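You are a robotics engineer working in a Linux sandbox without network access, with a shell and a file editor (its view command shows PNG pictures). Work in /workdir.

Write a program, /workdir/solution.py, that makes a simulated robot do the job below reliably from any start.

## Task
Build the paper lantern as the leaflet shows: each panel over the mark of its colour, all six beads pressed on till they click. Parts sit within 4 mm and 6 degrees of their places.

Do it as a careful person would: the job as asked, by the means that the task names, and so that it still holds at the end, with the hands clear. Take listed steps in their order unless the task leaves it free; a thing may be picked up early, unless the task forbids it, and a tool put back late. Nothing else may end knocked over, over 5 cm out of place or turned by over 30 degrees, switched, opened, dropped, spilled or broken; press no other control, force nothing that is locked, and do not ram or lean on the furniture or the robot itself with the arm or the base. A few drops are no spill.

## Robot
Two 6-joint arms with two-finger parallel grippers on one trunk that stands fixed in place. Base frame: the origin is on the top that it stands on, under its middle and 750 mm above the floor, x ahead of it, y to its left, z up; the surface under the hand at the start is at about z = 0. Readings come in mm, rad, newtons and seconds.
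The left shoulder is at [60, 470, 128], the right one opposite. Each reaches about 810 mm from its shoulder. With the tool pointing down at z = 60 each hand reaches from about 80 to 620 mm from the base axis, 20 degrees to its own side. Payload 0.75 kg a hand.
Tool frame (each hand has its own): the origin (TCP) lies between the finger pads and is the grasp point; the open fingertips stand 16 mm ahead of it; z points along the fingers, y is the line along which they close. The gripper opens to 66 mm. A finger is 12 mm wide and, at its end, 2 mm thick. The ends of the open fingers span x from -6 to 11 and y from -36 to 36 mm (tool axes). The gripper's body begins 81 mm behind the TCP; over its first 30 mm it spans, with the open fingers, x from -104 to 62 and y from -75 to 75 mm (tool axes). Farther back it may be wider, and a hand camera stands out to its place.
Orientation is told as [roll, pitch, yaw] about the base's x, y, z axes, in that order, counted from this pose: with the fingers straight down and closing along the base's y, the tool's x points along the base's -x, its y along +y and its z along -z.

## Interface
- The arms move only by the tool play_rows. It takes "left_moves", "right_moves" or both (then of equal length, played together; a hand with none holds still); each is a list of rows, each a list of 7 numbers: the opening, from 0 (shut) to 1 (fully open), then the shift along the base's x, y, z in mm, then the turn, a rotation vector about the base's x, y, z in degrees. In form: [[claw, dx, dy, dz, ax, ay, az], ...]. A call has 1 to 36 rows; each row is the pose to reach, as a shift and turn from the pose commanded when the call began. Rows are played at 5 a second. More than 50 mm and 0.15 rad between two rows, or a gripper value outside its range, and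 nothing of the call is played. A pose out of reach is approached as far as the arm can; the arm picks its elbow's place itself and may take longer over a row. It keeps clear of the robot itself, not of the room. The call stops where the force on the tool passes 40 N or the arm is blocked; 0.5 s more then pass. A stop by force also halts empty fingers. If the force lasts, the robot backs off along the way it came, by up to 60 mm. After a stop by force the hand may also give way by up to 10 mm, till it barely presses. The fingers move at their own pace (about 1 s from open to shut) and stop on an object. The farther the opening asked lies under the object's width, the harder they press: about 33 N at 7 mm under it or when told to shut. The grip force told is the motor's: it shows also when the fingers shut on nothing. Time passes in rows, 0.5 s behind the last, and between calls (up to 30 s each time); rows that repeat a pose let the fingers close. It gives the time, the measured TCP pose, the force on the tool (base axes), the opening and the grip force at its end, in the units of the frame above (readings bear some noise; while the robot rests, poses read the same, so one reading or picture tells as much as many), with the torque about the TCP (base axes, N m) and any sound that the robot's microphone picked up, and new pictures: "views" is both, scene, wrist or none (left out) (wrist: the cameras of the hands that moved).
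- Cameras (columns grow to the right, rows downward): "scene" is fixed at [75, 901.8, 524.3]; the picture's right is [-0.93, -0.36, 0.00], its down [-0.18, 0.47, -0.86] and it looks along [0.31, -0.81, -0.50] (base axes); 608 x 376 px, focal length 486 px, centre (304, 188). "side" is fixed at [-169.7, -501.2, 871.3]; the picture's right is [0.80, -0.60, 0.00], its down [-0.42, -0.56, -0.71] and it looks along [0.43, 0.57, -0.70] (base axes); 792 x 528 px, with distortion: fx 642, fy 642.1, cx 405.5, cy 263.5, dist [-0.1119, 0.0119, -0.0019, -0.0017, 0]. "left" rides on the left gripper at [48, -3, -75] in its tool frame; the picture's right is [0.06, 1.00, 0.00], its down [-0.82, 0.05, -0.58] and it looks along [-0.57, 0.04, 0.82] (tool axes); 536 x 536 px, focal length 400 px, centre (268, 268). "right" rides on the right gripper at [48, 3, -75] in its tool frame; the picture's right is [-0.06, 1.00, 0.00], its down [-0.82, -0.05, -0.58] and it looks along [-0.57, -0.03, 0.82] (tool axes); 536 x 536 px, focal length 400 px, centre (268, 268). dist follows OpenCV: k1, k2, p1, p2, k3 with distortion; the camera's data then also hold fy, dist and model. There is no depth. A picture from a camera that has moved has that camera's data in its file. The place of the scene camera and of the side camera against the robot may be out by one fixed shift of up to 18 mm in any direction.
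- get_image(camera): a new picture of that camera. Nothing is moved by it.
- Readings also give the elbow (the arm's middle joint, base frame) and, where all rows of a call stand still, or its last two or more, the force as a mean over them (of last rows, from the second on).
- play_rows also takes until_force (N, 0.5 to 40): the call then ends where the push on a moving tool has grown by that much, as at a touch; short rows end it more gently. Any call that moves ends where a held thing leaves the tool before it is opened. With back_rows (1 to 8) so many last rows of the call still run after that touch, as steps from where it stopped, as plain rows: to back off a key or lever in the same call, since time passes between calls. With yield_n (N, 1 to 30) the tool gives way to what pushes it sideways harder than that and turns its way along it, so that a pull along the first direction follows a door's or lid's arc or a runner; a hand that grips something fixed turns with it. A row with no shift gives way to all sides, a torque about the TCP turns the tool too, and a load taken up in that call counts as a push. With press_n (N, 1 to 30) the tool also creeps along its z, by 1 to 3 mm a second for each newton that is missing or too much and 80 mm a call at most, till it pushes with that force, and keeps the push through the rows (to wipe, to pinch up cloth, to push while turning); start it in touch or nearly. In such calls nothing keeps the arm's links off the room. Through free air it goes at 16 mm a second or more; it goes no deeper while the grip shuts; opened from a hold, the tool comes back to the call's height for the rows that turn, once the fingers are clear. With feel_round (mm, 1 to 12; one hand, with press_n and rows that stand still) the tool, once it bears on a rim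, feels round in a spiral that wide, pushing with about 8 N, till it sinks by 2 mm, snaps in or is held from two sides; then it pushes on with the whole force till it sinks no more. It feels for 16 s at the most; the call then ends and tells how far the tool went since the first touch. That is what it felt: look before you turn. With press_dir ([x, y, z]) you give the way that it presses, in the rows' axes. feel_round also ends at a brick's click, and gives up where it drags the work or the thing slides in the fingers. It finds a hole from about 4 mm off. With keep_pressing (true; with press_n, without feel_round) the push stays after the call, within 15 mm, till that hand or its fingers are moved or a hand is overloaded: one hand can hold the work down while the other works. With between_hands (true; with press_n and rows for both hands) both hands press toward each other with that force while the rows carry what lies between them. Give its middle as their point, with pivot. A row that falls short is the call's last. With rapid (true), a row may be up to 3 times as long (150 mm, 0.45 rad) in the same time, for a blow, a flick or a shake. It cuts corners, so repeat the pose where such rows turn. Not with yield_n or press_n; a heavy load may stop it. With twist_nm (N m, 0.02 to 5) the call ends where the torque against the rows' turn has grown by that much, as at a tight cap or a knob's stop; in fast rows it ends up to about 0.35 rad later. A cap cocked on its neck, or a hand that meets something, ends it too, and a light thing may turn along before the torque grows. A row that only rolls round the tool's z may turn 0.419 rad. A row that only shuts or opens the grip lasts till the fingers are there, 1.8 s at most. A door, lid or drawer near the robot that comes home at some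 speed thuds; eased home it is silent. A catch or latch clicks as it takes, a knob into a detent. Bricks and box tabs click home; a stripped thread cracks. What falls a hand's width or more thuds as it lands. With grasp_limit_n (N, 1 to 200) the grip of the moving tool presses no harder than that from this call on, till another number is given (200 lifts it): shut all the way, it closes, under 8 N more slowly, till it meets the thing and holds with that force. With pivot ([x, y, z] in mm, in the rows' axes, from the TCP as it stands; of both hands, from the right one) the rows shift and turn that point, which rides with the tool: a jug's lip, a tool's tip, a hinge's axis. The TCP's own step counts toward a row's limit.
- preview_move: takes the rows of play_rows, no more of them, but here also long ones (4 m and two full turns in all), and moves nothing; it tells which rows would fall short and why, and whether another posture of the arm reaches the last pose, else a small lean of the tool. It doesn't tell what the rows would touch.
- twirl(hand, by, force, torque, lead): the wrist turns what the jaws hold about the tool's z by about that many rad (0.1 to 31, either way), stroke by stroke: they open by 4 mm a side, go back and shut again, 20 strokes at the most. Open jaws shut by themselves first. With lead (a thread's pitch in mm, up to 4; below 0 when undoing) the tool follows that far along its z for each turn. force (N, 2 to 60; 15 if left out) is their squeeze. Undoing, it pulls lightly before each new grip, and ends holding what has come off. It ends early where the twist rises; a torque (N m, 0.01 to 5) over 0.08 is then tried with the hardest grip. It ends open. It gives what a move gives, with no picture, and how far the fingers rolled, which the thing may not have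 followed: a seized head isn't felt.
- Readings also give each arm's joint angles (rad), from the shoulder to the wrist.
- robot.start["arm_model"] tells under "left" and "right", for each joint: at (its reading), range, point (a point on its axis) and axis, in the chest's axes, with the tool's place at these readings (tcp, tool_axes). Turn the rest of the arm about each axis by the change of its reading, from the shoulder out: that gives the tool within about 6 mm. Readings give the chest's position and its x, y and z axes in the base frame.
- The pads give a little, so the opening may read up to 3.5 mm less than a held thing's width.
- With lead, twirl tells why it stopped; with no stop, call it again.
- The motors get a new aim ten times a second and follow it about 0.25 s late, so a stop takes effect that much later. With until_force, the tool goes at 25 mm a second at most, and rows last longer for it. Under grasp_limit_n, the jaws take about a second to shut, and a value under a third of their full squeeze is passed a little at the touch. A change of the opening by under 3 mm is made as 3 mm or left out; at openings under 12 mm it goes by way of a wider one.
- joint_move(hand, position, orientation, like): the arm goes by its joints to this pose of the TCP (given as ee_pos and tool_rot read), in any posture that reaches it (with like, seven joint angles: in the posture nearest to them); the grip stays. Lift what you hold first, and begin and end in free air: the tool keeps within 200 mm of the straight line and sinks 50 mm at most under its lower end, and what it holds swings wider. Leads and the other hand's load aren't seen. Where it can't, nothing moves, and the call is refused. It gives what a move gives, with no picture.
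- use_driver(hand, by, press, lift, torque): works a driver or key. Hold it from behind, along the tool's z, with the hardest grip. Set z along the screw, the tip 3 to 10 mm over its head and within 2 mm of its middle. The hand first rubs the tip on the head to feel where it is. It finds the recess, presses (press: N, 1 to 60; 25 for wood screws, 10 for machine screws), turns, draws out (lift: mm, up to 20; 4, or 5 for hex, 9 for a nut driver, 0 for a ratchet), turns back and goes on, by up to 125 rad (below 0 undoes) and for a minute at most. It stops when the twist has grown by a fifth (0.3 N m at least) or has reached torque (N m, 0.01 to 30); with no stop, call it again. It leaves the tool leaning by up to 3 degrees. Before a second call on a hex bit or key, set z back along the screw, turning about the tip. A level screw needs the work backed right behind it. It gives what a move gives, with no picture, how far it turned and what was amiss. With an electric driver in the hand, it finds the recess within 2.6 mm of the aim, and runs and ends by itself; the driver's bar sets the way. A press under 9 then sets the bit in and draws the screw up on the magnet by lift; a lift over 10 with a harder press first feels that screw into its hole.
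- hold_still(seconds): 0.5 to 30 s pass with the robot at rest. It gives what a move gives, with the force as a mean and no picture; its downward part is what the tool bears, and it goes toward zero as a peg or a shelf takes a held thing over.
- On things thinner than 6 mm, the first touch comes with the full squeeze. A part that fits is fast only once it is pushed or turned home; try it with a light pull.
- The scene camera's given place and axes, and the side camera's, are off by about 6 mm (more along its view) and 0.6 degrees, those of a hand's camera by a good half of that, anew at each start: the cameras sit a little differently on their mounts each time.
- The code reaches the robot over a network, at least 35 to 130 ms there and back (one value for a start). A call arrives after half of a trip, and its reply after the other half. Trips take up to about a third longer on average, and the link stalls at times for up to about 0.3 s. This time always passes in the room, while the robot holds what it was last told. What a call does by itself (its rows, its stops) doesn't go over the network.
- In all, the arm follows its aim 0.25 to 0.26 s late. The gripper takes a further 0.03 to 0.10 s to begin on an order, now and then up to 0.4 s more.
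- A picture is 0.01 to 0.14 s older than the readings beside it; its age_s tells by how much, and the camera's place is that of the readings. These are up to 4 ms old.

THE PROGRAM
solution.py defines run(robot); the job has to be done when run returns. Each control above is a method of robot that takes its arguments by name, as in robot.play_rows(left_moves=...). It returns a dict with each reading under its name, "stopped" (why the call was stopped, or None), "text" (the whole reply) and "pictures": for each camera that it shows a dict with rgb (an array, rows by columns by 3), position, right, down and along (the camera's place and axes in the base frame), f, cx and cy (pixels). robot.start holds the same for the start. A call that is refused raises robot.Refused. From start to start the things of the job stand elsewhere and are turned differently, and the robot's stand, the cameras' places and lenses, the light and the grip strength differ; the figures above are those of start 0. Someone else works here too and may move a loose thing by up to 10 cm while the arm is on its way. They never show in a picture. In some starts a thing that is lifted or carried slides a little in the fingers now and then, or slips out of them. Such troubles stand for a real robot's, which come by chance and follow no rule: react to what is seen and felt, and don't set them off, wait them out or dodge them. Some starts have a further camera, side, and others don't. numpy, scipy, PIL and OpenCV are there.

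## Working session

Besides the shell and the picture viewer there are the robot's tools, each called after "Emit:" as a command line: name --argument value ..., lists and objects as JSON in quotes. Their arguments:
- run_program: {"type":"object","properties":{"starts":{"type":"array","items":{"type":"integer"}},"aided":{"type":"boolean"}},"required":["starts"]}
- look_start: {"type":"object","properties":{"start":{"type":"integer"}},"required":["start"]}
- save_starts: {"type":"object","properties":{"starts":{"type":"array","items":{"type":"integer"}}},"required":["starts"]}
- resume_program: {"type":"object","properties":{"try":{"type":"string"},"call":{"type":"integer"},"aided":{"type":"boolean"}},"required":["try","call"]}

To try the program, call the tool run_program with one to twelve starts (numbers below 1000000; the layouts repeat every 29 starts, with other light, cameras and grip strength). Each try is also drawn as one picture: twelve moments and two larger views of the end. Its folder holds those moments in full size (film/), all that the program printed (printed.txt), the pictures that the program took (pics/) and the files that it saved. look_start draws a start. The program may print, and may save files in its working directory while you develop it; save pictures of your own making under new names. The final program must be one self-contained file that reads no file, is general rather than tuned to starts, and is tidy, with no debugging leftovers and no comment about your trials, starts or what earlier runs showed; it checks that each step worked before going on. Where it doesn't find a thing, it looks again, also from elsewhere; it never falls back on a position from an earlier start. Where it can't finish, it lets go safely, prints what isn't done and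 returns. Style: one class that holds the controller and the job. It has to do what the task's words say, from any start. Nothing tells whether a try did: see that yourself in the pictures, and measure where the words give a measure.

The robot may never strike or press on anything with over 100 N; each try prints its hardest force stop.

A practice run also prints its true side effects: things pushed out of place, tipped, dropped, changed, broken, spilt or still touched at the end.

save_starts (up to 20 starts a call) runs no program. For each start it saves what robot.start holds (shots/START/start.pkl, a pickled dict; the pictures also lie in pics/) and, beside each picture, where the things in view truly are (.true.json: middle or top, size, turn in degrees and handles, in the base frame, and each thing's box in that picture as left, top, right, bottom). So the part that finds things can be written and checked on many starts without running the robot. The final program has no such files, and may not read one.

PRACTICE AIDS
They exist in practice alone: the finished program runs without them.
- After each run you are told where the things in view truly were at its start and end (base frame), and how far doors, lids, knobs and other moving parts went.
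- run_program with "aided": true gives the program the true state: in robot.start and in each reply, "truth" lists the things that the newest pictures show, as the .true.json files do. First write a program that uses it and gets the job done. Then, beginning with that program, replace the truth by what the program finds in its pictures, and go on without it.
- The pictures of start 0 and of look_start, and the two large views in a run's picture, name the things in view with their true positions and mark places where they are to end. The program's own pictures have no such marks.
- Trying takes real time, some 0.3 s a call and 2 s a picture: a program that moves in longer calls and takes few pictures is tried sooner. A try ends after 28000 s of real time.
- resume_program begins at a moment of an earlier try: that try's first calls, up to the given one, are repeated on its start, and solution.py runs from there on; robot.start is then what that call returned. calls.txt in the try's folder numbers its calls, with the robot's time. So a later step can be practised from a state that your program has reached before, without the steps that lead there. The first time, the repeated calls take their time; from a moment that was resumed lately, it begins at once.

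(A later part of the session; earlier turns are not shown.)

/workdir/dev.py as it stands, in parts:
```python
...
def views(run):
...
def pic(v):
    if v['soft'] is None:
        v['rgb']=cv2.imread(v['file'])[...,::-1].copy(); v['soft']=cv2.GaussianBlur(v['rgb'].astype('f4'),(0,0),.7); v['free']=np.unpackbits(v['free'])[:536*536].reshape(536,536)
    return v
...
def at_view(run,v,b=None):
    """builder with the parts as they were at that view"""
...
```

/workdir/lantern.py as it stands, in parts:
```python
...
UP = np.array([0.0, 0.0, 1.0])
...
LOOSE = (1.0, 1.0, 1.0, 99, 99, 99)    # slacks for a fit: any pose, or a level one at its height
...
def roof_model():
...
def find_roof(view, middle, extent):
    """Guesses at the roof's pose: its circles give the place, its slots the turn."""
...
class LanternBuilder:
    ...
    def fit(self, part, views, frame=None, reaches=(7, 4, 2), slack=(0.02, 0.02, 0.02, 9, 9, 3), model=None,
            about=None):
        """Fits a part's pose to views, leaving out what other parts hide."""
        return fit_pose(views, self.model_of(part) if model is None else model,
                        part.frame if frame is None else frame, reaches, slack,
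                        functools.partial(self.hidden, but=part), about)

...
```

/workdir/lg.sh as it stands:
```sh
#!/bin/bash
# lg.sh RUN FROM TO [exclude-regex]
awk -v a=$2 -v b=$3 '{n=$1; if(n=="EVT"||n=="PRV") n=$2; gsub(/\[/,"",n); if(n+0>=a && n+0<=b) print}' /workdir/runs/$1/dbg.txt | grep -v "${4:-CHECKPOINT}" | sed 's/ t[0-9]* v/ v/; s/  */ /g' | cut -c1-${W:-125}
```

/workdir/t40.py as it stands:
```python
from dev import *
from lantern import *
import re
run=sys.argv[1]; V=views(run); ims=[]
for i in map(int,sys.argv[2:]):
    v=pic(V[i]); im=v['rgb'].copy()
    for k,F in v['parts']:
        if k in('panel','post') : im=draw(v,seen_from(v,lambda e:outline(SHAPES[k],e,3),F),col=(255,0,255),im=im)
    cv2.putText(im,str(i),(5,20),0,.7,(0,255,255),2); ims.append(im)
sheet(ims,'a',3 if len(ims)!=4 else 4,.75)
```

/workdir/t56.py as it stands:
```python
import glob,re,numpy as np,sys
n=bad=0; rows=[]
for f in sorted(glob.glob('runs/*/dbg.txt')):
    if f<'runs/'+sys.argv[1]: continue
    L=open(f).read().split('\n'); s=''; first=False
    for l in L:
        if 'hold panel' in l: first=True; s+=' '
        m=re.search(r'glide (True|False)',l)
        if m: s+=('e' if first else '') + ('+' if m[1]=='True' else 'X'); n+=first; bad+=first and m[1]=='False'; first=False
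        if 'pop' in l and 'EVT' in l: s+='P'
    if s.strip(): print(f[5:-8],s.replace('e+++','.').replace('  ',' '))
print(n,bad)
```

Emit:
run_program --starts '[222,224,228,212,223,230,204,207]'

```text
start 222: the program ran to its end; ended at 1475 s after 784 calls; force stops 0; side effects: none; picture: runs/072_start222/film.png
truly, at the start (base frame, mm): lantern base middle [228.0, 157.0, 20.0], turned 73.0 degrees; bamboo post middle [470.0, 505.0, 90.0], turned -90.0 degrees; bamboo post middle [470.0, 430.0, 90.0], turned -90.0 degrees; bamboo post middle [470.0, 355.0, 90.0], turned -90.0 degrees; bamboo post middle [410.0, 505.0, 90.0], turned -90.0 degrees; bamboo post middle [410.0, 430.0, 90.0], turned -90.0 degrees; bamboo post middle [410.0, 355.0, 90.0], turned -90.0 degrees; battery candle middle [342.0, 430.0, 42.0], turned 167.0 degrees; lantern roof middle [194.0, -166.0, 30.0], turned 91.0 degrees; red lantern panel middle [470.0, -57.0, 84.0], turned -88.0 degrees; yellow lantern panel middle [424.0, -58.0, 84.0], turned -88.0 degrees; green lantern panel middle [378.0, -59.0, 84.0], turned -88.0 degrees; red lantern panel middle [426.0, -148.0, 84.0], turned -88.0 degrees; yellow lantern panel middle [380.0, -149.0, 84.0], turned -88.0 degrees; green lantern panel middle [472.0, -147.0, 84.0], turned -88.0 degrees; gold bead middle [218.0, 561.0, 10.0], turned -169.0 degrees
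truly, at the end (base frame, mm): lantern base middle [228.0, 157.0, 20.0], turned 73.0 degrees; bamboo post middle [172.0, 216.0, 90.0], turned -157.0 degrees; bamboo post middle [149.0, 138.0, 90.0], turned -170.0 degrees; bamboo post middle [205.0, 78.0, 90.0], turned -156.0 degrees; bamboo post middle [252.0, 235.0, 90.0], turned -137.0 degrees; bamboo post middle [308.0, 176.0, 90.0], turned -137.0 degrees; bamboo post middle [285.0, 97.0, 90.0], turned -137.0 degrees; battery candle middle [229.0, 156.0, 66.0], turned 73.0 degrees; lantern roof middle [228.0, 157.0, 174.0], turned 133.0 degrees; red lantern panel middle [160.0, 176.0, 100.0], turned -108.0 degrees; yellow lantern panel middle [280.0, 205.0, 100.0], turned -46.0 degrees; green lantern panel middle [245.0, 88.0, 100.0], turned 13.0 degrees; red lantern panel middle [296.0, 136.0, 100.0], turned -107.0 degrees; yellow lantern panel middle [177.0, 108.0, 100.0], turned -45.0 degrees; green lantern panel middle [213.0, 226.0, 100.0], turned 13.0 degrees; gold bead middle [171.0, 217.0, 170.0], turned 63.0 degrees
Trouble 244 the bead is not where it was
The lantern is built.

start 224: the program ran to its end; ended at 1657 s after 966 calls; force stops 0; side effects: none; picture: runs/072_start224/film.png
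truly, at the start (base frame, mm): lantern base middle [266.0, 194.0, 20.0], turned 86.0 degrees; bamboo post middle [469.0, 506.0, 90.0], turned -90.0 degrees; bamboo post middle [469.0, 431.0, 90.0], turned -90.0 degrees; bamboo post middle [469.0, 356.0, 90.0], turned -90.0 degrees; bamboo post middle [409.0, 505.0, 90.0], turned -90.0 degrees; bamboo post middle [409.0, 430.0, 90.0], turned -90.0 degrees; bamboo post middle [409.0, 355.0, 90.0], turned -90.0 degrees; battery candle middle [279.0, 436.0, 42.0], turned -66.0 degrees; lantern roof middle [190.0, -152.0, 30.0], turned 167.0 degrees; red lantern panel middle [476.0, -60.0, 84.0], turned -88.0 degrees; yellow lantern panel middle [430.0, -62.0, 84.0], turned -88.0 degrees; green lantern panel middle [384.0, -64.0, 84.0], turned -88.0 degrees; red lantern panel middle [433.0, -152.0, 84.0], turned -88.0 degrees; yellow lantern panel middle [387.0, -154.0, 84.0], turned -88.0 degrees; green lantern panel middle [479.0, -150.0, 84.0], turned -88.0 degrees; gold bead middle [240.0, 382.0, 18.0], turned 43.0 degrees
truly, at the end (base frame, mm): lantern base middle [266.0, 194.0, 20.0], turned 86.0 degrees; bamboo post middle [198.0, 239.0, 90.0], turned -164.0 degrees; bamboo post middle [193.0, 158.0, 90.0], turned -163.0 degrees; bamboo post middle [261.0, 112.0, 90.0], turned -143.0 degrees; bamboo post middle [271.0, 276.0, 90.0], turned -144.0 degrees; bamboo post middle [340.0, 231.0, 90.0], turned -124.0 degrees; bamboo post middle [334.0, 149.0, 90.0], turned -124.0 degrees; battery candle middle [265.0, 194.0, 66.0], turned -118.0 degrees; lantern roof middle [266.0, 194.0, 174.0], turned -154.0 degrees; red lantern panel middle [196.0, 199.0, 100.0], turned -94.0 degrees; yellow lantern panel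 middle [305.0, 253.0, 100.0], turned -33.0 degrees; green lantern panel middle [298.0, 131.0, 100.0], turned 27.0 degrees; red lantern panel middle [337.0, 190.0, 100.0], turned -95.0 degrees; yellow lantern panel middle [227.0, 135.0, 100.0], turned -33.0 degrees; green lantern panel middle [235.0, 258.0, 100.0], turned 26.0 degrees; gold bead middle [261.0, 112.0, 170.0], turned 17.0 degrees
Trouble 170 the candle is not where it was
Trouble 254 the roof has slipped out of the fingers
Trouble 270 roof not found
The lantern is built.

start 228: the program ran to its end; ended at 1393 s after 721 calls; force stops 0; side effects: none; picture: runs/072_start228/film.png
truly, at the start (base frame, mm): lantern base middle [225.0, 228.0, 20.0], turned -168.0 degrees; bamboo post middle [470.0, 555.0, 90.0], turned -90.0 degrees; bamboo post middle [470.0, 480.0, 90.0], turned -90.0 degrees; bamboo post middle [470.0, 405.0, 90.0], turned -90.0 degrees; bamboo post middle [410.0, 555.0, 90.0], turned -90.0 degrees; bamboo post middle [410.0, 480.0, 90.0], turned -90.0 degrees; bamboo post middle [410.0, 405.0, 90.0], turned -90.0 degrees; battery candle middle [255.0, 614.0, 37.0], turned 103.0 degrees; lantern roof middle [225.0, -105.0, 30.0], turned 31.0 degrees; red lantern panel middle [462.0, 1.0, 84.0], turned -84.0 degrees; yellow lantern panel middle [416.0, -3.0, 84.0], turned -84.0 degrees; green lantern panel middle [370.0, -8.0, 84.0], turned -84.0 degrees; red lantern panel middle [425.0, -93.0, 84.0], turned -84.0 degrees; yellow lantern panel middle [379.0, -97.0, 84.0], turned -84.0 degrees; green lantern panel middle [471.0, -88.0, 84.0], turned -84.0 degrees; gold bead middle [312.0, 615.0, 10.0], turned -71.0 degrees
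truly, at the end (base frame, mm): lantern base middle [225.0, 228.0, 20.0], turned -168.0 degrees; bamboo post middle [170.0, 289.0, 90.0], turned -157.0 degrees; bamboo post middle [145.0, 211.0, 90.0], turned -165.0 degrees; bamboo post middle [200.0, 151.0, 90.0], turned -157.0 degrees; bamboo post middle [250.0, 307.0, 90.0], turned -138.0 degrees; bamboo post middle [305.0, 246.0, 90.0], turned -138.0 degrees; bamboo post middle [280.0, 168.0, 90.0], turned -120.0 degrees; battery candle middle [225.0, 228.0, 66.0], turned -34.0 degrees; lantern roof middle [225.0, 229.0, 174.0], turned 72.0 degrees; red lantern panel middle [210.0, 298.0, 100.0], turned 11.0 degrees; yellow lantern panel middle [158.0, 251.0, 100.0], turned -107.0 degrees; green lantern panel middle [172.0, 181.0, 100.0], turned -48.0 degrees; red lantern panel middle [240.0, 159.0, 100.0], turned 11.0 degrees; yellow lantern panel middle [292.0, 207.0, 100.0], turned -108.0 degrees; green lantern panel middle [277.0, 277.0, 100.0], turned -48.0 degrees; gold bead middle [170.0, 289.0, 170.0], turned -159.0 degrees
Trouble 323 the bead is not where it was
Trouble 533 no clear way
The lantern is built.

start 212: the program ran to its end; ended at 1404 s after 753 calls; force stops 0; side effects: none; picture: runs/072_start212/film.png
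truly, at the start (base frame, mm): lantern base middle [297.0, 148.0, 20.0], turned -92.0 degrees; bamboo post middle [470.0, 455.0, 90.0], turned -90.0 degrees; bamboo post middle [470.0, 380.0, 90.0], turned -90.0 degrees; bamboo post middle [470.0, 305.0, 90.0], turned -90.0 degrees; bamboo post middle [410.0, 455.0, 90.0], turned -90.0 degrees; bamboo post middle [410.0, 380.0, 90.0], turned -90.0 degrees; bamboo post middle [410.0, 305.0, 90.0], turned -90.0 degrees; battery candle middle [287.0, 512.0, 37.0], turned 180.0 degrees; lantern roof middle [256.0, -160.0, 30.0], turned -4.0 degrees; red lantern panel middle [478.0, -99.0, 84.0], turned -89.0 degrees; yellow lantern panel middle [432.0, -100.0, 84.0], turned -89.0 degrees; green lantern panel middle [386.0, -101.0, 84.0], turned -89.0 degrees; red lantern panel middle [434.0, -190.0, 84.0], turned -89.0 degrees; yellow lantern panel middle [388.0, -191.0, 84.0], turned -89.0 degrees; green lantern panel middle [480.0, -189.0, 84.0], turned -89.0 degrees; gold bead middle [246.0, 374.0, 18.0], turned -25.0 degrees
truly, at the end (base frame, mm): lantern base middle [297.0, 148.0, 20.0], turned -92.0 degrees; bamboo post middle [227.0, 191.0, 90.0], turned -142.0 degrees; bamboo post middle [225.0, 109.0, 90.0], turned -159.0 degrees; bamboo post middle [295.0, 66.0, 90.0], turned -159.0 degrees; bamboo post middle [300.0, 230.0, 90.0], turned -142.0 degrees; bamboo post middle [369.0, 187.0, 90.0], turned -122.0 degrees; bamboo post middle [367.0, 105.0, 90.0], turned -122.0 degrees; battery candle middle [297.0, 147.0, 66.0], turned 74.0 degrees; lantern roof middle [297.0, 148.0, 174.0], turned 28.0 degrees; red lantern panel middle [226.0, 150.0, 100.0], turned -92.0 degrees; yellow lantern panel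 middle [335.0, 208.0, 100.0], turned -32.0 degrees; green lantern panel middle [330.0, 85.0, 100.0], turned 28.0 degrees; red lantern panel middle [368.0, 145.0, 100.0], turned -92.0 degrees; yellow lantern panel middle [260.0, 88.0, 100.0], turned -32.0 degrees; green lantern panel middle [263.0, 211.0, 100.0], turned 28.0 degrees; gold bead middle [369.0, 187.0, 170.0], turned -38.0 degrees
The lantern is built.

start 223: the program ran to its end; ended at 1437 s after 902 calls; force stops 0; side effects: none; picture: runs/072_start223/film.png
truly, at the start (base frame, mm): lantern base middle [261.0, 172.0, 20.0], turned 81.0 degrees; bamboo post middle [470.0, 505.0, 90.0], turned -90.0 degrees; bamboo post middle [470.0, 430.0, 90.0], turned -90.0 degrees; bamboo post middle [470.0, 355.0, 90.0], turned -90.0 degrees; bamboo post middle [410.0, 505.0, 90.0], turned -90.0 degrees; bamboo post middle [410.0, 430.0, 90.0], turned -90.0 degrees; bamboo post middle [410.0, 355.0, 90.0], turned -90.0 degrees; battery candle middle [210.0, 407.0, 42.0], turned 163.0 degrees; lantern roof middle [281.0, -124.0, 30.0], turned -91.0 degrees; red lantern panel middle [486.0, -84.0, 84.0], turned -91.0 degrees; yellow lantern panel middle [440.0, -82.0, 84.0], turned -91.0 degrees; green lantern panel middle [394.0, -81.0, 84.0], turned -91.0 degrees; red lantern panel middle [438.0, -172.0, 84.0], turned -91.0 degrees; yellow lantern panel middle [392.0, -171.0, 84.0], turned -91.0 degrees; green lantern panel middle [484.0, -173.0, 84.0], turned -91.0 degrees; gold bead middle [306.0, 559.0, 9.0], turned 173.0 degrees
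truly, at the end (base frame, mm): lantern base middle [261.0, 172.0, 20.0], turned 81.0 degrees; bamboo post middle [197.0, 224.0, 90.0], turned -149.0 degrees; bamboo post middle [185.0, 143.0, 90.0], turned -161.0 degrees; bamboo post middle [248.0, 91.0, 90.0], turned -150.0 degrees; bamboo post middle [274.0, 253.0, 90.0], turned -129.0 degrees; bamboo post middle [338.0, 201.0, 90.0], turned -129.0 degrees; bamboo post middle [324.0, 120.0, 90.0], turned -130.0 degrees; battery candle middle [261.0, 171.0, 66.0], turned -18.0 degrees; lantern roof middle [261.0, 172.0, 174.0], turned -99.0 degrees; red lantern panel middle [191.0, 183.0, 100.0], turned -100.0 degrees; yellow lantern panel middle [306.0, 227.0, 100.0], turned -40.0 degrees; green lantern panel middle [285.0, 106.0, 100.0], turned 20.0 degrees; red lantern panel middle [331.0, 161.0, 100.0], turned -99.0 degrees; yellow lantern panel middle [216.0, 117.0, 100.0], turned -39.0 degrees; green lantern panel middle [235.0, 239.0, 100.0], turned 21.0 degrees; gold bead middle [197.0, 224.0, 170.0], turned -1.0 degrees
Trouble 187 the fingers missed the candle
The lantern is built.

start 230: the program ran to its end; ended at 1464 s after 827 calls; force stops 0; side effects: none; picture: runs/072_start230/film.png
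truly, at the start (base frame, mm): lantern base middle [230.0, 154.0, 20.0], turned 5.0 degrees; bamboo post middle [470.0, 505.0, 90.0], turned -90.0 degrees; bamboo post middle [470.0, 430.0, 90.0], turned -90.0 degrees; bamboo post middle [470.0, 355.0, 90.0], turned -90.0 degrees; bamboo post middle [410.0, 505.0, 90.0], turned -90.0 degrees; bamboo post middle [410.0, 430.0, 90.0], turned -90.0 degrees; bamboo post middle [410.0, 355.0, 90.0], turned -90.0 degrees; battery candle middle [285.0, 389.0, 42.0], turned 155.0 degrees; lantern roof middle [225.0, -170.0, 30.0], turned 20.0 degrees; red lantern panel middle [480.0, -57.0, 84.0], turned -92.0 degrees; yellow lantern panel middle [434.0, -56.0, 84.0], turned -92.0 degrees; green lantern panel middle [388.0, -54.0, 84.0], turned -92.0 degrees; red lantern panel middle [431.0, -146.0, 84.0], turned -92.0 degrees; yellow lantern panel middle [385.0, -144.0, 84.0], turned -92.0 degrees; green lantern panel middle [477.0, -147.0, 84.0], turned -92.0 degrees; gold bead middle [424.0, 553.0, 9.0], turned 12.0 degrees
truly, at the end (base frame, mm): lantern base middle [230.0, 154.0, 20.0], turned 5.0 degrees; bamboo post middle [183.0, 221.0, 90.0], turned -145.0 degrees; bamboo post middle [148.0, 147.0, 90.0], turned -165.0 degrees; bamboo post middle [195.0, 79.0, 90.0], turned -145.0 degrees; bamboo post middle [265.0, 228.0, 90.0], turned -145.0 degrees; bamboo post middle [312.0, 160.0, 90.0], turned -145.0 degrees; bamboo post middle [277.0, 86.0, 90.0], turned -126.0 degrees; battery candle middle [230.0, 154.0, 66.0], turned 88.0 degrees; lantern roof middle [230.0, 153.0, 174.0], turned 5.0 degrees; red lantern panel middle [224.0, 224.0, 100.0], turned 4.0 degrees; yellow lantern panel middle [166.0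, 183.0, 100.0], turned -114.0 degrees; green lantern panel middle [171.0, 113.0, 100.0], turned -55.0 degrees; red lantern panel middle [236.0, 83.0, 100.0], turned 5.0 degrees; yellow lantern panel middle [294.0, 123.0, 100.0], turned -115.0 degrees; green lantern panel middle [288.0, 195.0, 100.0], turned -55.0 degrees; gold bead middle [183.0, 220.0, 170.0], turned 23.0 degrees
The lantern is built.

start 204: the program ran to its end; ended at 1353 s after 946 calls; force stops 0; side effects: none; picture: runs/072_start204/film.png
truly, at the start (base frame, mm): lantern base middle [231.0, 127.0, 20.0], turned 178.0 degrees; bamboo post middle [470.0, 505.0, 90.0], turned -90.0 degrees; bamboo post middle [470.0, 430.0, 90.0], turned -90.0 degrees; bamboo post middle [470.0, 355.0, 90.0], turned -90.0 degrees; bamboo post middle [410.0, 505.0, 90.0], turned -90.0 degrees; bamboo post middle [410.0, 430.0, 90.0], turned -90.0 degrees; bamboo post middle [410.0, 355.0, 90.0], turned -90.0 degrees; battery candle middle [333.0, 561.0, 37.0], turned -122.0 degrees; lantern roof middle [191.0, -90.0, 30.0], turned 175.0 degrees; red lantern panel middle [478.0, -76.0, 84.0], turned -95.0 degrees; yellow lantern panel middle [432.0, -72.0, 84.0], turned -95.0 degrees; green lantern panel middle [387.0, -68.0, 84.0], turned -95.0 degrees; red lantern panel middle [425.0, -162.0, 84.0], turned -95.0 degrees; yellow lantern panel middle [379.0, -158.0, 84.0], turned -95.0 degrees; green lantern panel middle [471.0, -166.0, 84.0], turned -95.0 degrees; gold bead middle [248.0, 447.0, 18.0], turned -172.0 degrees
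truly, at the end (base frame, mm): lantern base middle [231.0, 127.0, 20.0], turned 178.0 degrees; bamboo post middle [192.0, 199.0, 90.0], turned -152.0 degrees; bamboo post middle [149.0, 128.0, 90.0], turned -171.0 degrees; bamboo post middle [188.0, 57.0, 90.0], turned -172.0 degrees; bamboo post middle [274.0, 196.0, 90.0], turned -132.0 degrees; bamboo post middle [314.0, 124.0, 90.0], turned -133.0 degrees; bamboo post middle [270.0, 54.0, 90.0], turned -135.0 degrees; battery candle middle [232.0, 126.0, 66.0], turned 105.0 degrees; lantern roof middle [232.0, 126.0, 174.0], turned 179.0 degrees; red lantern panel middle [234.0, 197.0, 100.0], turned -2.0 degrees; yellow lantern panel middle [172.0, 164.0, 100.0], turned -121.0 degrees; green lantern panel middle [169.0, 93.0, 100.0], turned -62.0 degrees; red lantern panel middle [230.0, 55.0, 100.0], turned -2.0 degrees; yellow lantern panel middle [291.0, 88.0, 100.0], turned -121.0 degrees; green lantern panel middle [293.0, 161.0, 100.0], turned -62.0 degrees; gold bead middle [314.0, 124.0, 170.0], turned 152.0 degrees
Trouble 496 the bead is not where it was
The lantern is built.

start 207: the program ran to its end; ended at 1733 s after 1134 calls; force stops 0; side effects: none; picture: runs/072_start207/film.png
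truly, at the start (base frame, mm): lantern base middle [221.0, 70.0, 20.0], turned 11.0 degrees; bamboo post middle [470.0, 455.0, 90.0], turned -90.0 degrees; bamboo post middle [470.0, 380.0, 90.0], turned -90.0 degrees; bamboo post middle [470.0, 305.0, 90.0], turned -90.0 degrees; bamboo post middle [410.0, 455.0, 90.0], turned -90.0 degrees; bamboo post middle [410.0, 380.0, 90.0], turned -90.0 degrees; bamboo post middle [410.0, 305.0, 90.0], turned -90.0 degrees; battery candle middle [210.0, 282.0, 42.0], turned -98.0 degrees; lantern roof middle [253.0, -251.0, 30.0], turned 85.0 degrees; red lantern panel middle [469.0, -122.0, 84.0], turned -89.0 degrees; yellow lantern panel middle [423.0, -122.0, 84.0], turned -89.0 degrees; green lantern panel middle [377.0, -123.0, 84.0], turned -89.0 degrees; red lantern panel middle [424.0, -212.0, 84.0], turned -89.0 degrees; yellow lantern panel middle [378.0, -213.0, 84.0], turned -89.0 degrees; green lantern panel middle [470.0, -212.0, 84.0], turned -89.0 degrees; gold bead middle [362.0, 474.0, 18.0], turned -166.0 degrees
truly, at the end (base frame, mm): lantern base middle [219.0, 72.0, 20.0], turned 11.0 degrees; bamboo post middle [246.0, 150.0, 90.0], turned -159.0 degrees; bamboo post middle [139.0, 56.0, 90.0], turned -160.0 degrees; bamboo post middle [193.0, -6.0, 90.0], turned -159.0 degrees; bamboo post middle [166.0, 134.0, 90.0], turned -159.0 degrees; bamboo post middle [300.0, 88.0, 90.0], turned -139.0 degrees; bamboo post middle [273.0, 11.0, 90.0], turned -139.0 degrees; battery candle middle [219.0, 71.0, 66.0], turned -141.0 degrees; lantern roof middle [220.0, 72.0, 174.0], turned -109.0 degrees; red lantern panel middle [207.0, 142.0, 100.0], turned 10.0 degrees; yellow lantern panel middle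 [286.0, 49.0, 100.0], turned -109.0 degrees; green lantern panel middle [165.0, 26.0, 100.0], turned -49.0 degrees; red lantern panel middle [234.0, 3.0, 100.0], turned 10.0 degrees; yellow lantern panel middle [152.0, 96.0, 100.0], turned 72.0 degrees; green lantern panel middle [273.0, 119.0, 100.0], turned -49.0 degrees; gold bead middle [166.0, 134.0, 170.0], turned 119.0 degrees
Trouble 908 the fingers missed the panel
Trouble 979 no clear way
The lantern is built.
```

```bash
cd /workdir; python3 t56.py 072; grep -h 'hold panel' runs/072*/dbg.txt | awk '{printf "%s ",$NF}'; echo; grep -h 'glide' runs/072*/dbg.txt | grep -o 'glide [TF].* lag [-0-9.]*' | awk '$2=="False"{printf "%s ",$NF}'; echo; for r in 224:240:290 228:525:545 223:178:200 207:895:925 207:965:990; do IFS=: read s a b <<< $r; echo == $s; W=150 ./lg.sh 072_start$s $a $b 'CHECKPOINT\|fit roof\|check_hold' | grep -v ^PRV | head -24; done
```

```text
072_start204  . .     .     . .     e++X+X++
072_start207  . e++X++     .     . . .
072_start212  e++X+X++ .     .     . e++X+X++ eX eX .
072_start222  . .     .     . . .
072_start223  . .     .     . . .
072_start224  . .     .     . . .
072_start228  . .     .     .     .     e++X+X++
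072_start230  .     .     .     e++X+X++ .     .
50 2
0.6] 156.7 2.4] 153.0 0.3] -0.1] ] 0.3] -0.5] -0.] 6.2] 0.2] 153.7 0.2] 0.2] 7.2] 0.1] -0.2] ] 6.7] 0.1] 155.8 1.5] 153.5 0.7] -0.1] 7.6] ] 1.2] ] 6.4] 1.9] 155.5 -0.8] 159.0 -0.5] 157.9 -1.5] -0.3] 4.9] ] 11.8] 0.2] ] -0.1] 158.8 -2.1] ] 4.9] ] -2.8] -0.2] 3.6] 1.4] 158.9 0.3] 154.6 0.2] 155.8 -0.3] 157.8 0.6] 155.9 0.8] 0.3] 7.8] 0.3] 0.8] ] 7.8] ] 152.2 -0.6] 0.1] 6.4] ] -0.4] -0.1] 6.6] ] 156.4 ] 156.7 0.9] 156.8 -0.3] 156.7 -0.4] 156.6 -0.1] 156.4 0.4] 155.4 1.3] -0.3] 7.9] 0.1] 1.3] ] 4.1] 2.6] 151.8 0.3] 0.3] 7.6] ] 0.4] 0.1] 7.2] 0.1] 156.8 ] 153.6 ] 154.8 1.5] 154.8 0.8] 156.2 -0.5] 0.] 6.3] 0.2] -0.3] ] 6.5] 0.2] 156.5 -0.5] ] 6.5] 0.1] -0.1] ] 6.7] 0.2] 156.9 0.5] 154.6 0.9] 156.6 0.4] 157.6 0.8] 154.3 ] 0.] 8.1] ] 0.6] ] 7.3] 0.3] 153.9 -0.5] -0.1] 6.5] 0.1] -0.3] ] 6.6] 0.1] 158.7 2.1] 154.0 0.4] 157.4 0.7] 156.0 0.2] 156.2 -0.1] ] 6.9] 0.] ] 0.1] 3.1] 2.7] 153.4 -0.2] 0.1] 6.8] 0.1] ] -0.2] ] 1.8] 156.2 1.5] ] 8.4] 0.1] 1.6] 0.2] 6.8] 1.4] 153.8 0.6] 0.2] 7.7] 0.2] 0.5] -0.2] 1.7] 5.6] 154.7 0.5] 157.2 1.2] -0.2] ] -0.1] 0.9] -0.1] 7.9] 0.1] 155.1 0.2] 0.1] 7.3] -0.2] 0.8] 0.1] -5.3] 0.] 154.7 0.3] 0.] 7.2] 0.] -0.7] -0.1] -6.4] -0.2] 156.0 1.2] 154.2 0.8] ] 7.8] ] 1.4] -0.] 6.6] 1.6] 154.4 
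8.3 7.6 7.4 5.8 8.6 8.1 7.4 14.0 14.0 8.6 7.9 8.8 9.4 
== 224
[242 v67] fit panel 4 share 0.26 good 213 [0.5 0.4 1.9] [-0.3 1.6 -0.5]
[242 v67] fit panel 4 share 0.55 good 318 [-0.3 1.2 2.1] [-2.1 0.6 -1.6]
[242 v67] fit panel 4 share 0.40 good 306 [-0.1 1. -2.7] [-1.9 0.7 -0.9]
[242 v67] fit panel 4 share 0.40 good 246 [ 0.2 -0.1 -2.6] [ 1.1 1.2 -0.8]
[242 v67] fit panel 4 share 0.46 good 227 [ 0.1 1. -2.5] [-1.4 1.2 -1.7]
[242 v67] fit panel 4 share 0.45 good 303 [-0. 1.1 -2.3] [-1.4 0.9 -1.4]
[243 v67] plan left roof [ 184. -150. 7.] score 6.3 lean 20 cpu 0.3
[243 v67] plan right roof [ 184. -150. 7.] score -7.3 lean 60 cpu 2.4
[245 v68] locate take roof 1 share 0.70 good 181 [-0.3 -0.6 0. ] [ 4. -0.4 1.3]
[250 v68] settle 1.02 in 5
[251 v68] slide lag [-0.4 0.1 1.9] [-2.4, 11.5, -0.9] open 48.0
[252 v68] grip left 0 -> 24.8 33.0
EVT 254 438.1 stopped in row 11 (left hand): the held thing left the tool; the commanded pose is now the measured one ['heard: thud', 'stopped in row 
[254 v68] TROUBLE the roof has slipped out of the fingers check_grip:1027 < send:1015 < follow:1037 < travel:1052 < go:1057 < put:1638 < set_roof:1853
[256 v68] grip left 66.0 -> 65.9 0.0
[260 v69] NO ROOF
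[262 v70] NO ROOF
[264 v71] NO ROOF
[266 v72] NO ROOF
[270 v74] TROUBLE roof not found survey_roof:1427 < set_roof:1846 < build:2103
== 228
[525 v128] locate take panel 1 share 0.54 good 51 [-0.3 0.3 0.1] [-1. -1.5 0. ]
[529 v128] settle 0.97 in 4
[530 v128] slide lag [2. 1.1 2.2] [0.6, -0.8, 1.3] open 25.8
[531 v128] grip right 0 -> 11.0 32.4
[533 v128] TROUBLE no clear way travel:1051 < go:1057 < hand_over:1996 < set_panel:1918 < build:2103
[542 v130] locate hand_over panel 2 share 0.55 good 125 [ 0.7 -0. -0. ] [ 0.6 1.8 -1.8]
[544 v130] settle 0.95 in 2
[545 v130] slide lag [-0.3 0. 0.8] [1.2, 0.2, 2.6] open 25.8
== 223
[182 v44] locate take candle 1 share 0.71 good 86 [-0.1 -0. 0. ] [-0. -0. 0.4]
[184 v44] settle 0.87 in 2
EVT 185 284.0 None ["left hand out of reach, approached as far as the arm can: row 4 (row 4: the arm would meet the robot's body; short by 4.0 mm and 
[185 v44] slide lag [1.3 3.5 8.7] [1.5, 1.4, 2.3] open 53.4
[186 v44] grip left 54.0 -> 53.4 0.0
[187 v44] TROUBLE the fingers missed the candle close_on:1576 < take:1565 < take_upright:1778 < set_candle:1839 < build:2103
[190 v44] grip left 66.0 -> 65.6 0.1
== 207
[895 v138] glide True [-15.7 2.5 157.6] lag -0.5 [-0.1, -2.1, 6.3] open 10.9
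[896 v138] grip left 26.0 -> 25.8 0.1
[898 v139] locate verify panel 1 share 0.46 good 35 [ 0.5 -0.2 0.4] [1.6 1.7 0.5]
[900 v139] grip left 66.0 -> 65.8 0.0
[900 v139] plan right panel [ 426. -123. 7.] score -5.1 lean 50 cpu 0.0
[900 v139] plan left panel [ 426. -123. 7.] score 3.5 lean 50 cpu 0.0
[900 v139] plan right panel [ 385. -216. 6.] score 4.1 lean 50 cpu 0.0
[902 v140] locate take panel 1 share 0.31 good 30 [-0.5 1.2 -0.3] [ 0.3 2. -0.2]
[904 v140] settle 1.00 in 2
[905 v140] slide lag [-0.2 -1. -0.3] [0.8, 0.3, 2.5] open 25.9
[906 v140] grip right 0 -> 0.0 25.6
[907 v140] grip right 26.0 -> 25.9 0.1
[908 v140] TROUBLE the fingers missed the panel close_on:1576 < take:1565 < take_panel:1957 < set_panel:1913 < build:2103
[912 v140] grip right 66.0 -> 65.9 0.0
[922 v144] fit panel 4 share 0.47 good 206 [-0.5 1.5 1.4] [-2.5 -1.3 -0.7]
[922 v144] fit panel 4 share 0.62 good 449 [-0.2 1.4 1. ] [-1. -0.3 -2.6]
[922 v144] fit panel 4 share 0.36 good 111 [0.8 1. 0.9] [-2.2 2.8 -1.1]
== 207
[969 v165] identify_fallen right [ 388. -287. 8.] True [ 384. -291. 43.] [ 0.08 -0.98 -0.2 ] []
[970 v165] plan right panel [ 423. -126. 7.] score -2.4 lean 50 cpu 0.0
[970 v165] plan left panel [ 423. -126. 7.] score 1.3 lean 50 cpu 0.0
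[970 v165] plan right panel [ 378. -216. 58.] score -20.0 lean 110 cpu 0.1
[972 v166] locate take panel 1 share 0.64 good 50 [ 0.2 -0.8 0.3] [2.8 2.1 0.1]
[974 v166] settle 0.74 in 2
[975 v166] slide lag [-1.1 0.2 -0.5] [-0.4, -0.6, 2.1] open 25.9
[976 v166] grip right 0 -> 11.0 32.9
[979 v166] TROUBLE no clear way travel:1051 < go:1057 < hand_over:1999 < set_panel:1918 < build:2103
[981 v166] grip left 66.0 -> 65.8 0.0
[988 v168] locate hand_over panel 2 share 0.52 good 107 [-0. 0.4 -2.6] [-4.5 1.9 -0.7]
[990 v168] settle 1.05 in 2
```

```bash
cd /workdir && sed -n 1994,2001p lantern.py; W=150 ./lg.sh 072_start224 270 300 'CHECKPOINT\|fit \|check_hold' | grep -v ^PRV | head; W=150 ./lg.sh 072_start207 908 969 'CHECKPOINT\|fit \|check_hold' | grep -v ^PRV | head -20; python3 t40.py 072_start224 68 69 70 71 72 73
```

```text
        else:
            raise RuntimeError("no room to pass the panel over")
        self.go(giver, frame @ inverse(giver.hold))
        taker.claw, panel.pinch, views = pinch.spread / OPENING, pinch, []
        for beside in ((0, 55 * (-1) ** self.failures, -105), (0, 0, -55)):
            self.go(taker, panel.frame @ grasp @ pose(None, beside))
            views.append(self.look(taker))
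        fit = self.locate(panel, views, (0.03, 0.05, 0.03, 4, 4, 4), backed(self.tool(giver), -12))
[270 v74] TROUBLE roof not found survey_roof:1427 < set_roof:1846 < build:2103
[295 v84] plan left roof [271. 23. 20.] score 11.6 lean 0 cpu 0.6
[295 v84] plan right roof [271. 23. 20.] score -7.6 lean 60 cpu 1.9
[297 v85] locate take roof 1 share 0.76 good 186 [-0.2 -0.2 -0.1] [1.9 0.2 0.7]
[908 v140] TROUBLE the fingers missed the panel close_on:1576 < take:1565 < take_panel:1957 < set_panel:1913 < build:2103
[912 v140] grip right 66.0 -> 65.9 0.0
[969 v165] identify_fallen right [ 388. -287. 8.] True [ 384. -291. 43.] [ 0.08 -0.98 -0.2 ] []
```

View /workdir/v/a.png

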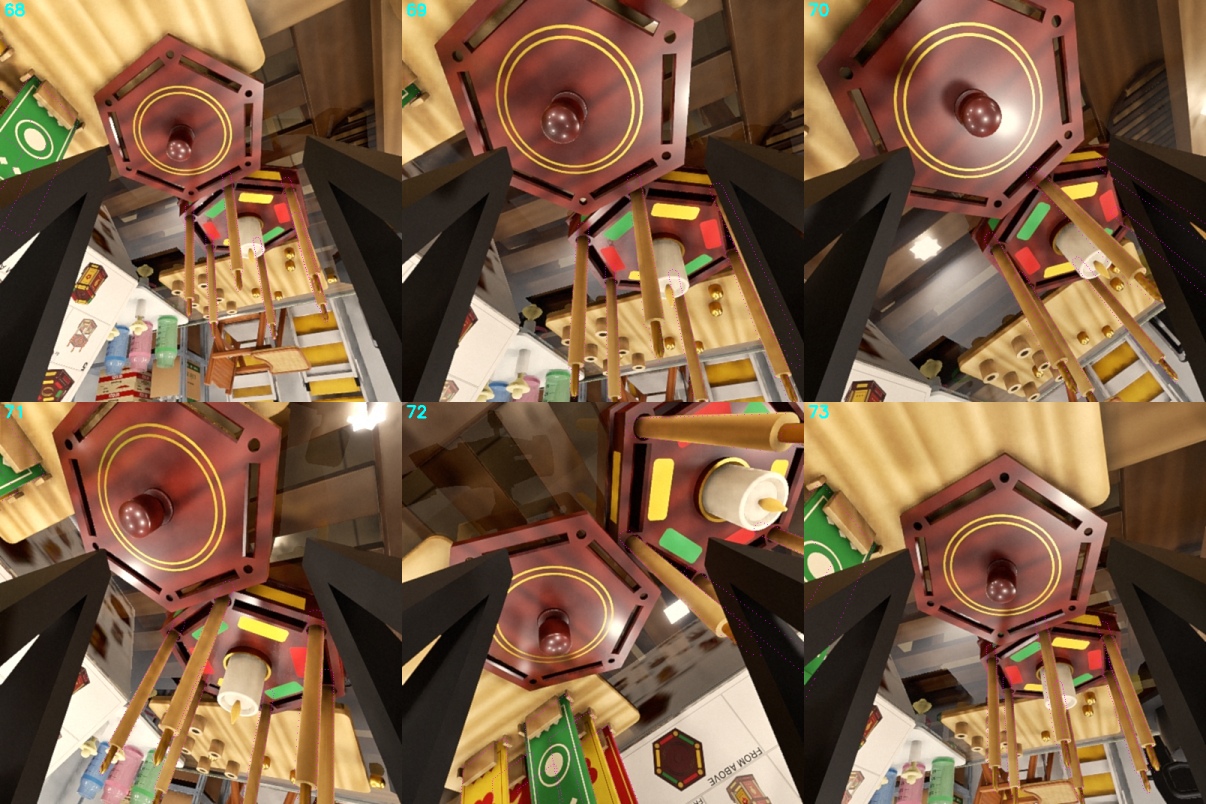

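```bash
cd /workdir && cat > t73.py <<'EOF'
from dev import *
from lantern import *
import time
run='072_start224'; V=views(run)
for i in range(68,74):
    v=pic(V[i]); b=at_view(run,v); b.colours=tuple(b.colours); middle=V[68]['parts'][[k for k,F in V[68]['parts']].index('roof')][1][:3,3]
    out=[]
    for rise in (0,12,24,36):
        t=time.time(); best=None
        for frame in find_roof(v,middle+rise*UP,(120,160)):
            fr=b.fit(b.roof,[v],frame,(10,6,4),LOOSE,roof_model()[96:]).frame; f=b.fit(b.roof,[v],fr,(3,2),LOOSE,roof_model())
            fr=b.fit(b.roof,[v],frame,(16,10,6,4),LOOSE,roof_model()[96:]).frame; g=b.fit(b.roof,[v],fr,(3,2),LOOSE,roof_model())
            fr=b.fit(b.roof,[v],frame,(24,16,10,6,4),LOOSE,roof_model()).frame; h=b.fit(b.roof,[v],fr,(3,2),LOOSE,roof_model())
            r=(f.share,g.share,h.share)
            if best is None or max(r)>max(best[0]): best=(r,f)
        out.append('%d: %.2f %.2f %.2f'%(rise,*best[0]))
    print(i,middle.round(),' | '.join(out),'%.1f'%(time.time()-t))
EOF
python3 t73.py
```

```text
68 [272.  90.   8.] 0: 0.28 0.24 0.68 | 12: 0.69 0.68 0.68 | 24: 0.68 0.69 0.66 | 36: 0.15 0.70 0.69 0.5
69 [272.  90.   8.] 0: 0.14 0.16 0.73 | 12: 0.72 0.74 0.72 | 24: 0.74 0.72 0.72 | 36: 0.23 0.23 0.74 0.7
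70 [272.  90.   8.] 0: 0.22 0.20 0.75 | 12: 0.75 0.74 0.75 | 24: 0.75 0.73 0.75 | 36: 0.15 0.19 0.75 0.5
71 [272.  90.   8.] 0: 0.18 0.70 0.69 | 12: 0.70 0.72 0.69 | 24: 0.28 0.33 0.71 | 36: 0.16 0.14 0.33 0.5
72 [272.  90.   8.] 0: 0.74 0.74 0.71 | 12: 0.45 0.73 0.74 | 24: 0.45 0.72 0.75 | 36: 0.14 0.15 0.75 0.6
73 [272.  90.   8.] 0: 0.22 0.24 0.72 | 12: 0.71 0.72 0.72 | 24: 0.19 0.71 0.72 | 36: 0.31 0.71 0.71 0.6
```

```bash
cd /workdir && for k in panel post roof; do echo $k; grep -h "locate take $k" runs/0[5-7]*/dbg.txt | awk '{print $9}' | sort -n | head -14 | tr '\n' ' '; grep -h "locate take $k" runs/0[5-7]*/dbg.txt | wc -l; done; for k in panel post roof candle bead; do echo verify $k; grep -h "locate verify $k" runs/0[67]*/dbg.txt | awk '{print $9"/"$7}' | sort -n | head -10 | tr '\n' ' '; echo; done; python3 t40.py 072_start207 139 140 141 162
```

```text
panel
0.29 0.31 0.40 0.41 0.41 0.42 0.42 0.42 0.42 0.43 0.44 0.45 0.46 0.46 181
post
0.22 0.27 0.34 0.44 0.45 0.46 0.46 0.47 0.48 0.48 0.49 0.50 0.52 0.52 203
roof
0.59 0.59 0.59 0.63 0.64 0.65 0.66 0.67 0.67 0.68 0.68 0.69 0.69 0.69 31
verify panel
0.46/1 0.48/1 0.49/1 0.51/1 0.51/3 0.52/1 0.53/1 0.53/1 0.53/1 0.53/1 
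verify post
0.50/1 0.51/1 0.58/1 0.59/1 0.60/1 0.60/1 0.60/1 0.61/1 0.61/1 0.61/1 
verify roof
0.58/1 0.63/1 0.65/1 0.67/1 0.68/1 0.69/1 0.70/1 0.70/1 0.71/1 0.72/1 
verify candle
0.66/1 0.68/1 0.73/1 0.74/1 0.77/1 0.78/1 0.78/1 0.80/1 0.81/1 0.81/1 
verify bead
0.37/1 0.44/1 0.45/1 0.45/1 0.46/1 0.46/1 0.47/1 0.47/1 0.47/1 0.48/1 
```

View /workdir/v/a.png

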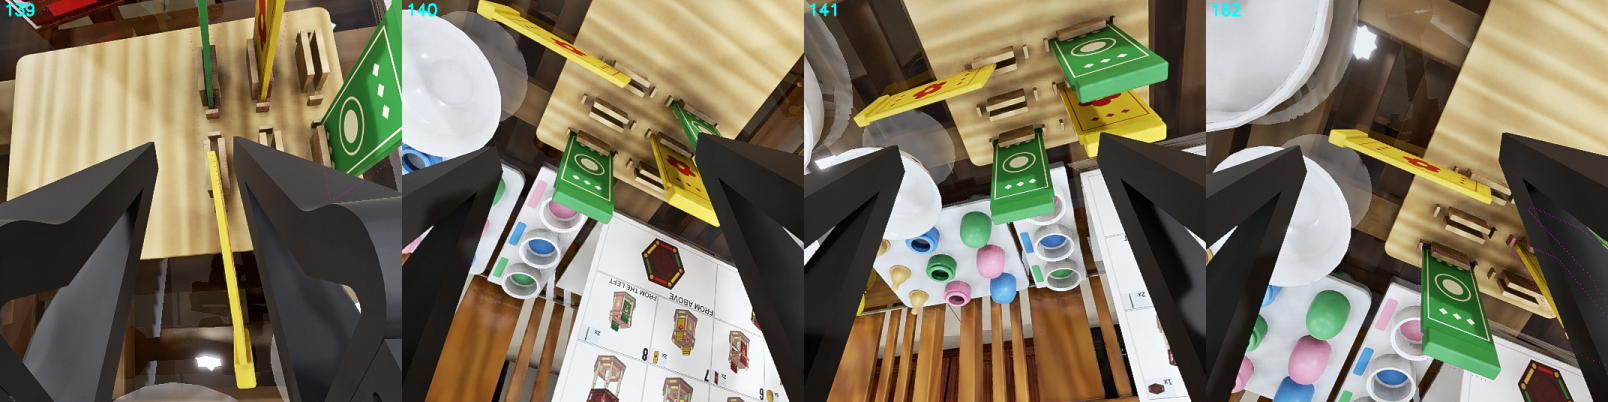

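```bash
cd /workdir && python3 - <<'EOF'
from dev import *
V=views('072_start207')
print([(i,v['call'],v['hand'][0]) for i,v in enumerate(V) if 122<=i<=140])
EOF
W=170 ./lg.sh 072_start207 800 902 'CHECKPOINT\|fit \|check_hold\|glide' | grep -v ^PRV | head -50; ls runs/072_start207/film | head -20; grep -c . runs/072_start207/calls.txt
```

```text
[(122, 812, 'l'), (123, 814, 'l'), (124, 816, 'l'), (125, 820, 'r'), (126, 830, 'l'), (127, 832, 'l'), (128, 845, 'r'), (129, 847, 'r'), (130, 848, 'l'), (131, 856, 'l'), (132, 860, 'r'), (133, 871, 'l'), (134, 873, 'l'), (135, 884, 'r'), (136, 886, 'r'), (137, 887, 'l'), (138, 898, 'l'), (139, 902, 'r'), (140, 916, 'r')]
[801 v122] hold bead [ 0.1 -2.1 0.1] [ 1.6 0.1 -1.4] open 16.3 z 19.1
[803 v122] settle 0.67 in 2
[804 v122] slide lag [-0.7 -0.6 -0.5] [-0.1, -0.4, 1.7] open 16.3
[805 v122] slide lag [-0.8 -2.4 4.3] [-0.7, -1.9, 9.2] open 16.3
EVT 806 999.8 None ['heard: snap']
[807 v122] push 14 load [ 0.6 1.4 -1.2] [-0. -1. 17.] after [-1.7 0.8 -0.8] open 16.3
[809 v122] grip left 24 -> 24.2 0.1
[810 v122] push 12 load [ 0.6 0.2 -0.5] [-2. 1. 16.] after [-1.3 -0.4 -2.9] open 24.3
[811 v122] grip left 30 -> 30.2 0.0
[816 v125] locate verify bead 1 share 0.56 good 32 [-0.1 -0.1 0. ] [-0. 0.5 -0.7]
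[818 v125] grip left 66.0 -> 65.9 0.1
[818 v125] plan right panel [ 429. -213. 6.] score 0.4 lean 50 cpu 0.1
[818 v125] plan right panel [ 471. -123. 6.] score -4.8 lean 50 cpu 0.1
[818 v125] plan left panel [ 471. -123. 6.] score -7.5 lean 58 cpu 0.1
[820 v126] locate take panel 1 share 0.66 good 59 [-0.3 -0. 0.4] [-1.9 1.8 -0.2]
[823 v126] settle 1.22 in 3
[824 v126] slide lag [ 1. 0.4 -0.4] [1.0, -1.1, 2.1] open 25.8
[825 v126] grip right 0 -> 11.0 32.8
[832 v128] locate hand_over panel 2 share 0.58 good 116 [ 0.6 -0.6 -2. ] [-0.7 0.2 1.3]
[836 v128] settle 1.19 in 4
[837 v128] slide lag [0.3 0. 0.9] [-1.5, 7.4, -4.6] open 25.9
[838 v128] grip left 0 -> 10.9 33.3
[839 v128] grip right 26.0 -> 25.8 0.0
[841 v128] grip right 66.0 -> 65.8 0.1
[848 v131] hold panel [-0.5 -0.9 0.2] [2.6 0.4 0.2] open 10.9 z 159.0
[850 v131] settle 0.51 in 2
[854 v131] grip left 26.0 -> 25.8 0.1
[856 v132] locate verify panel 1 share 0.48 good 37 [-0.3 0.2 -0.6] [-0.2 0.7 0.5]
[858 v132] grip left 66.0 -> 65.8 0.0
[858 v132] plan right panel [ 471. -123. 6.] score -2.9 lean 50 cpu 0.0
[858 v132] plan left panel [ 471. -123. 6.] score -7.5 lean 58 cpu 0.0
[860 v133] locate take panel 1 share 0.60 good 52 [-0.4 -0.8 0.3] [ 2.1 -0.4 -0. ]
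[864 v133] settle 1.42 in 4
[865 v133] slide lag [-1.6 -1.3 -3.2] [-4.2, -2.3, 0.6] open 25.8
[866 v133] grip right 0 -> 10.9 33.2
[873 v135] locate hand_over panel 2 share 0.57 good 113 [ 1.5 -0.3 -1.1] [-0.2 2.7 -0.7]
[875 v135] settle 0.73 in 2
[876 v135] slide lag [-1.2 0.5 -1.6] [-2.7, 7.2, -3.9] open 25.8
[877 v135] grip left 0 -> 10.9 33.1
[878 v135] grip right 26.0 -> 25.9 0.0
[880 v135] grip right 66.0 -> 65.9 0.1
[887 v138] locate register roof 1 share 0.65 good 161 [ 0. -0. -0.6] [3.7 1.2 1.8]
[887 v138] hold panel [-0.5 -1.2 0.3] [3.4 0.4 0.1] open 10.9 z 157.9
[890 v138] settle 0.43 in 3
[896 v138] grip left 26.0 -> 25.8 0.1
[898 v139] locate verify panel 1 share 0.46 good 35 [ 0.5 -0.2 0.4] [1.6 1.7 0.5]
[900 v139] grip left 66.0 -> 65.8 0.0
[900 v139] plan right panel [ 426. -123. 7.] score -5.1 lean 50 cpu 0.0
[900 v139] plan left panel [ 426. -123. 7.] score 3.5 lean 50 cpu 0.0
[900 v139] plan right panel [ 385. -216. 6.] score 4.1 lean 50 cpu 0.0
00_0s.png
01_57s.png
02_107s.png
03_155s.png
04_245s.png
05_396s.png
06_614s.png
07_802s.png
08_991s.png
09_1168s.png
10_1440s.png
11_1733s.png
1134
```

```bash
cd /workdir && python3 - <<'EOF'
from dev import *
V=views('072_start207')
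r=[i for i,v in enumerate(V) if v['hand']=='right' and 55<i<126]; print([(i,V[i]['call']) for i in r])
EOF
grep -n 'thud\|heard' runs/072_start207/dbg.txt | cut -c1-100 | tail -12; python3 t40.py 072_start207 125 126 128 132 133 135
```

```text
[(56, 217), (57, 219), (58, 221), (59, 224), (62, 236), (63, 244), (125, 820)]
142:EVT 275 514.0 None ['heard: snap']
167:EVT 311 586.5 None ['heard: snap']
192:EVT 362 658.1 None ['heard: snap']
216:EVT 411 725.3 None ['heard: snap']
503:EVT 776 942.5 None ['heard: snap']
525:EVT 806 999.8 None ['heard: snap']
```

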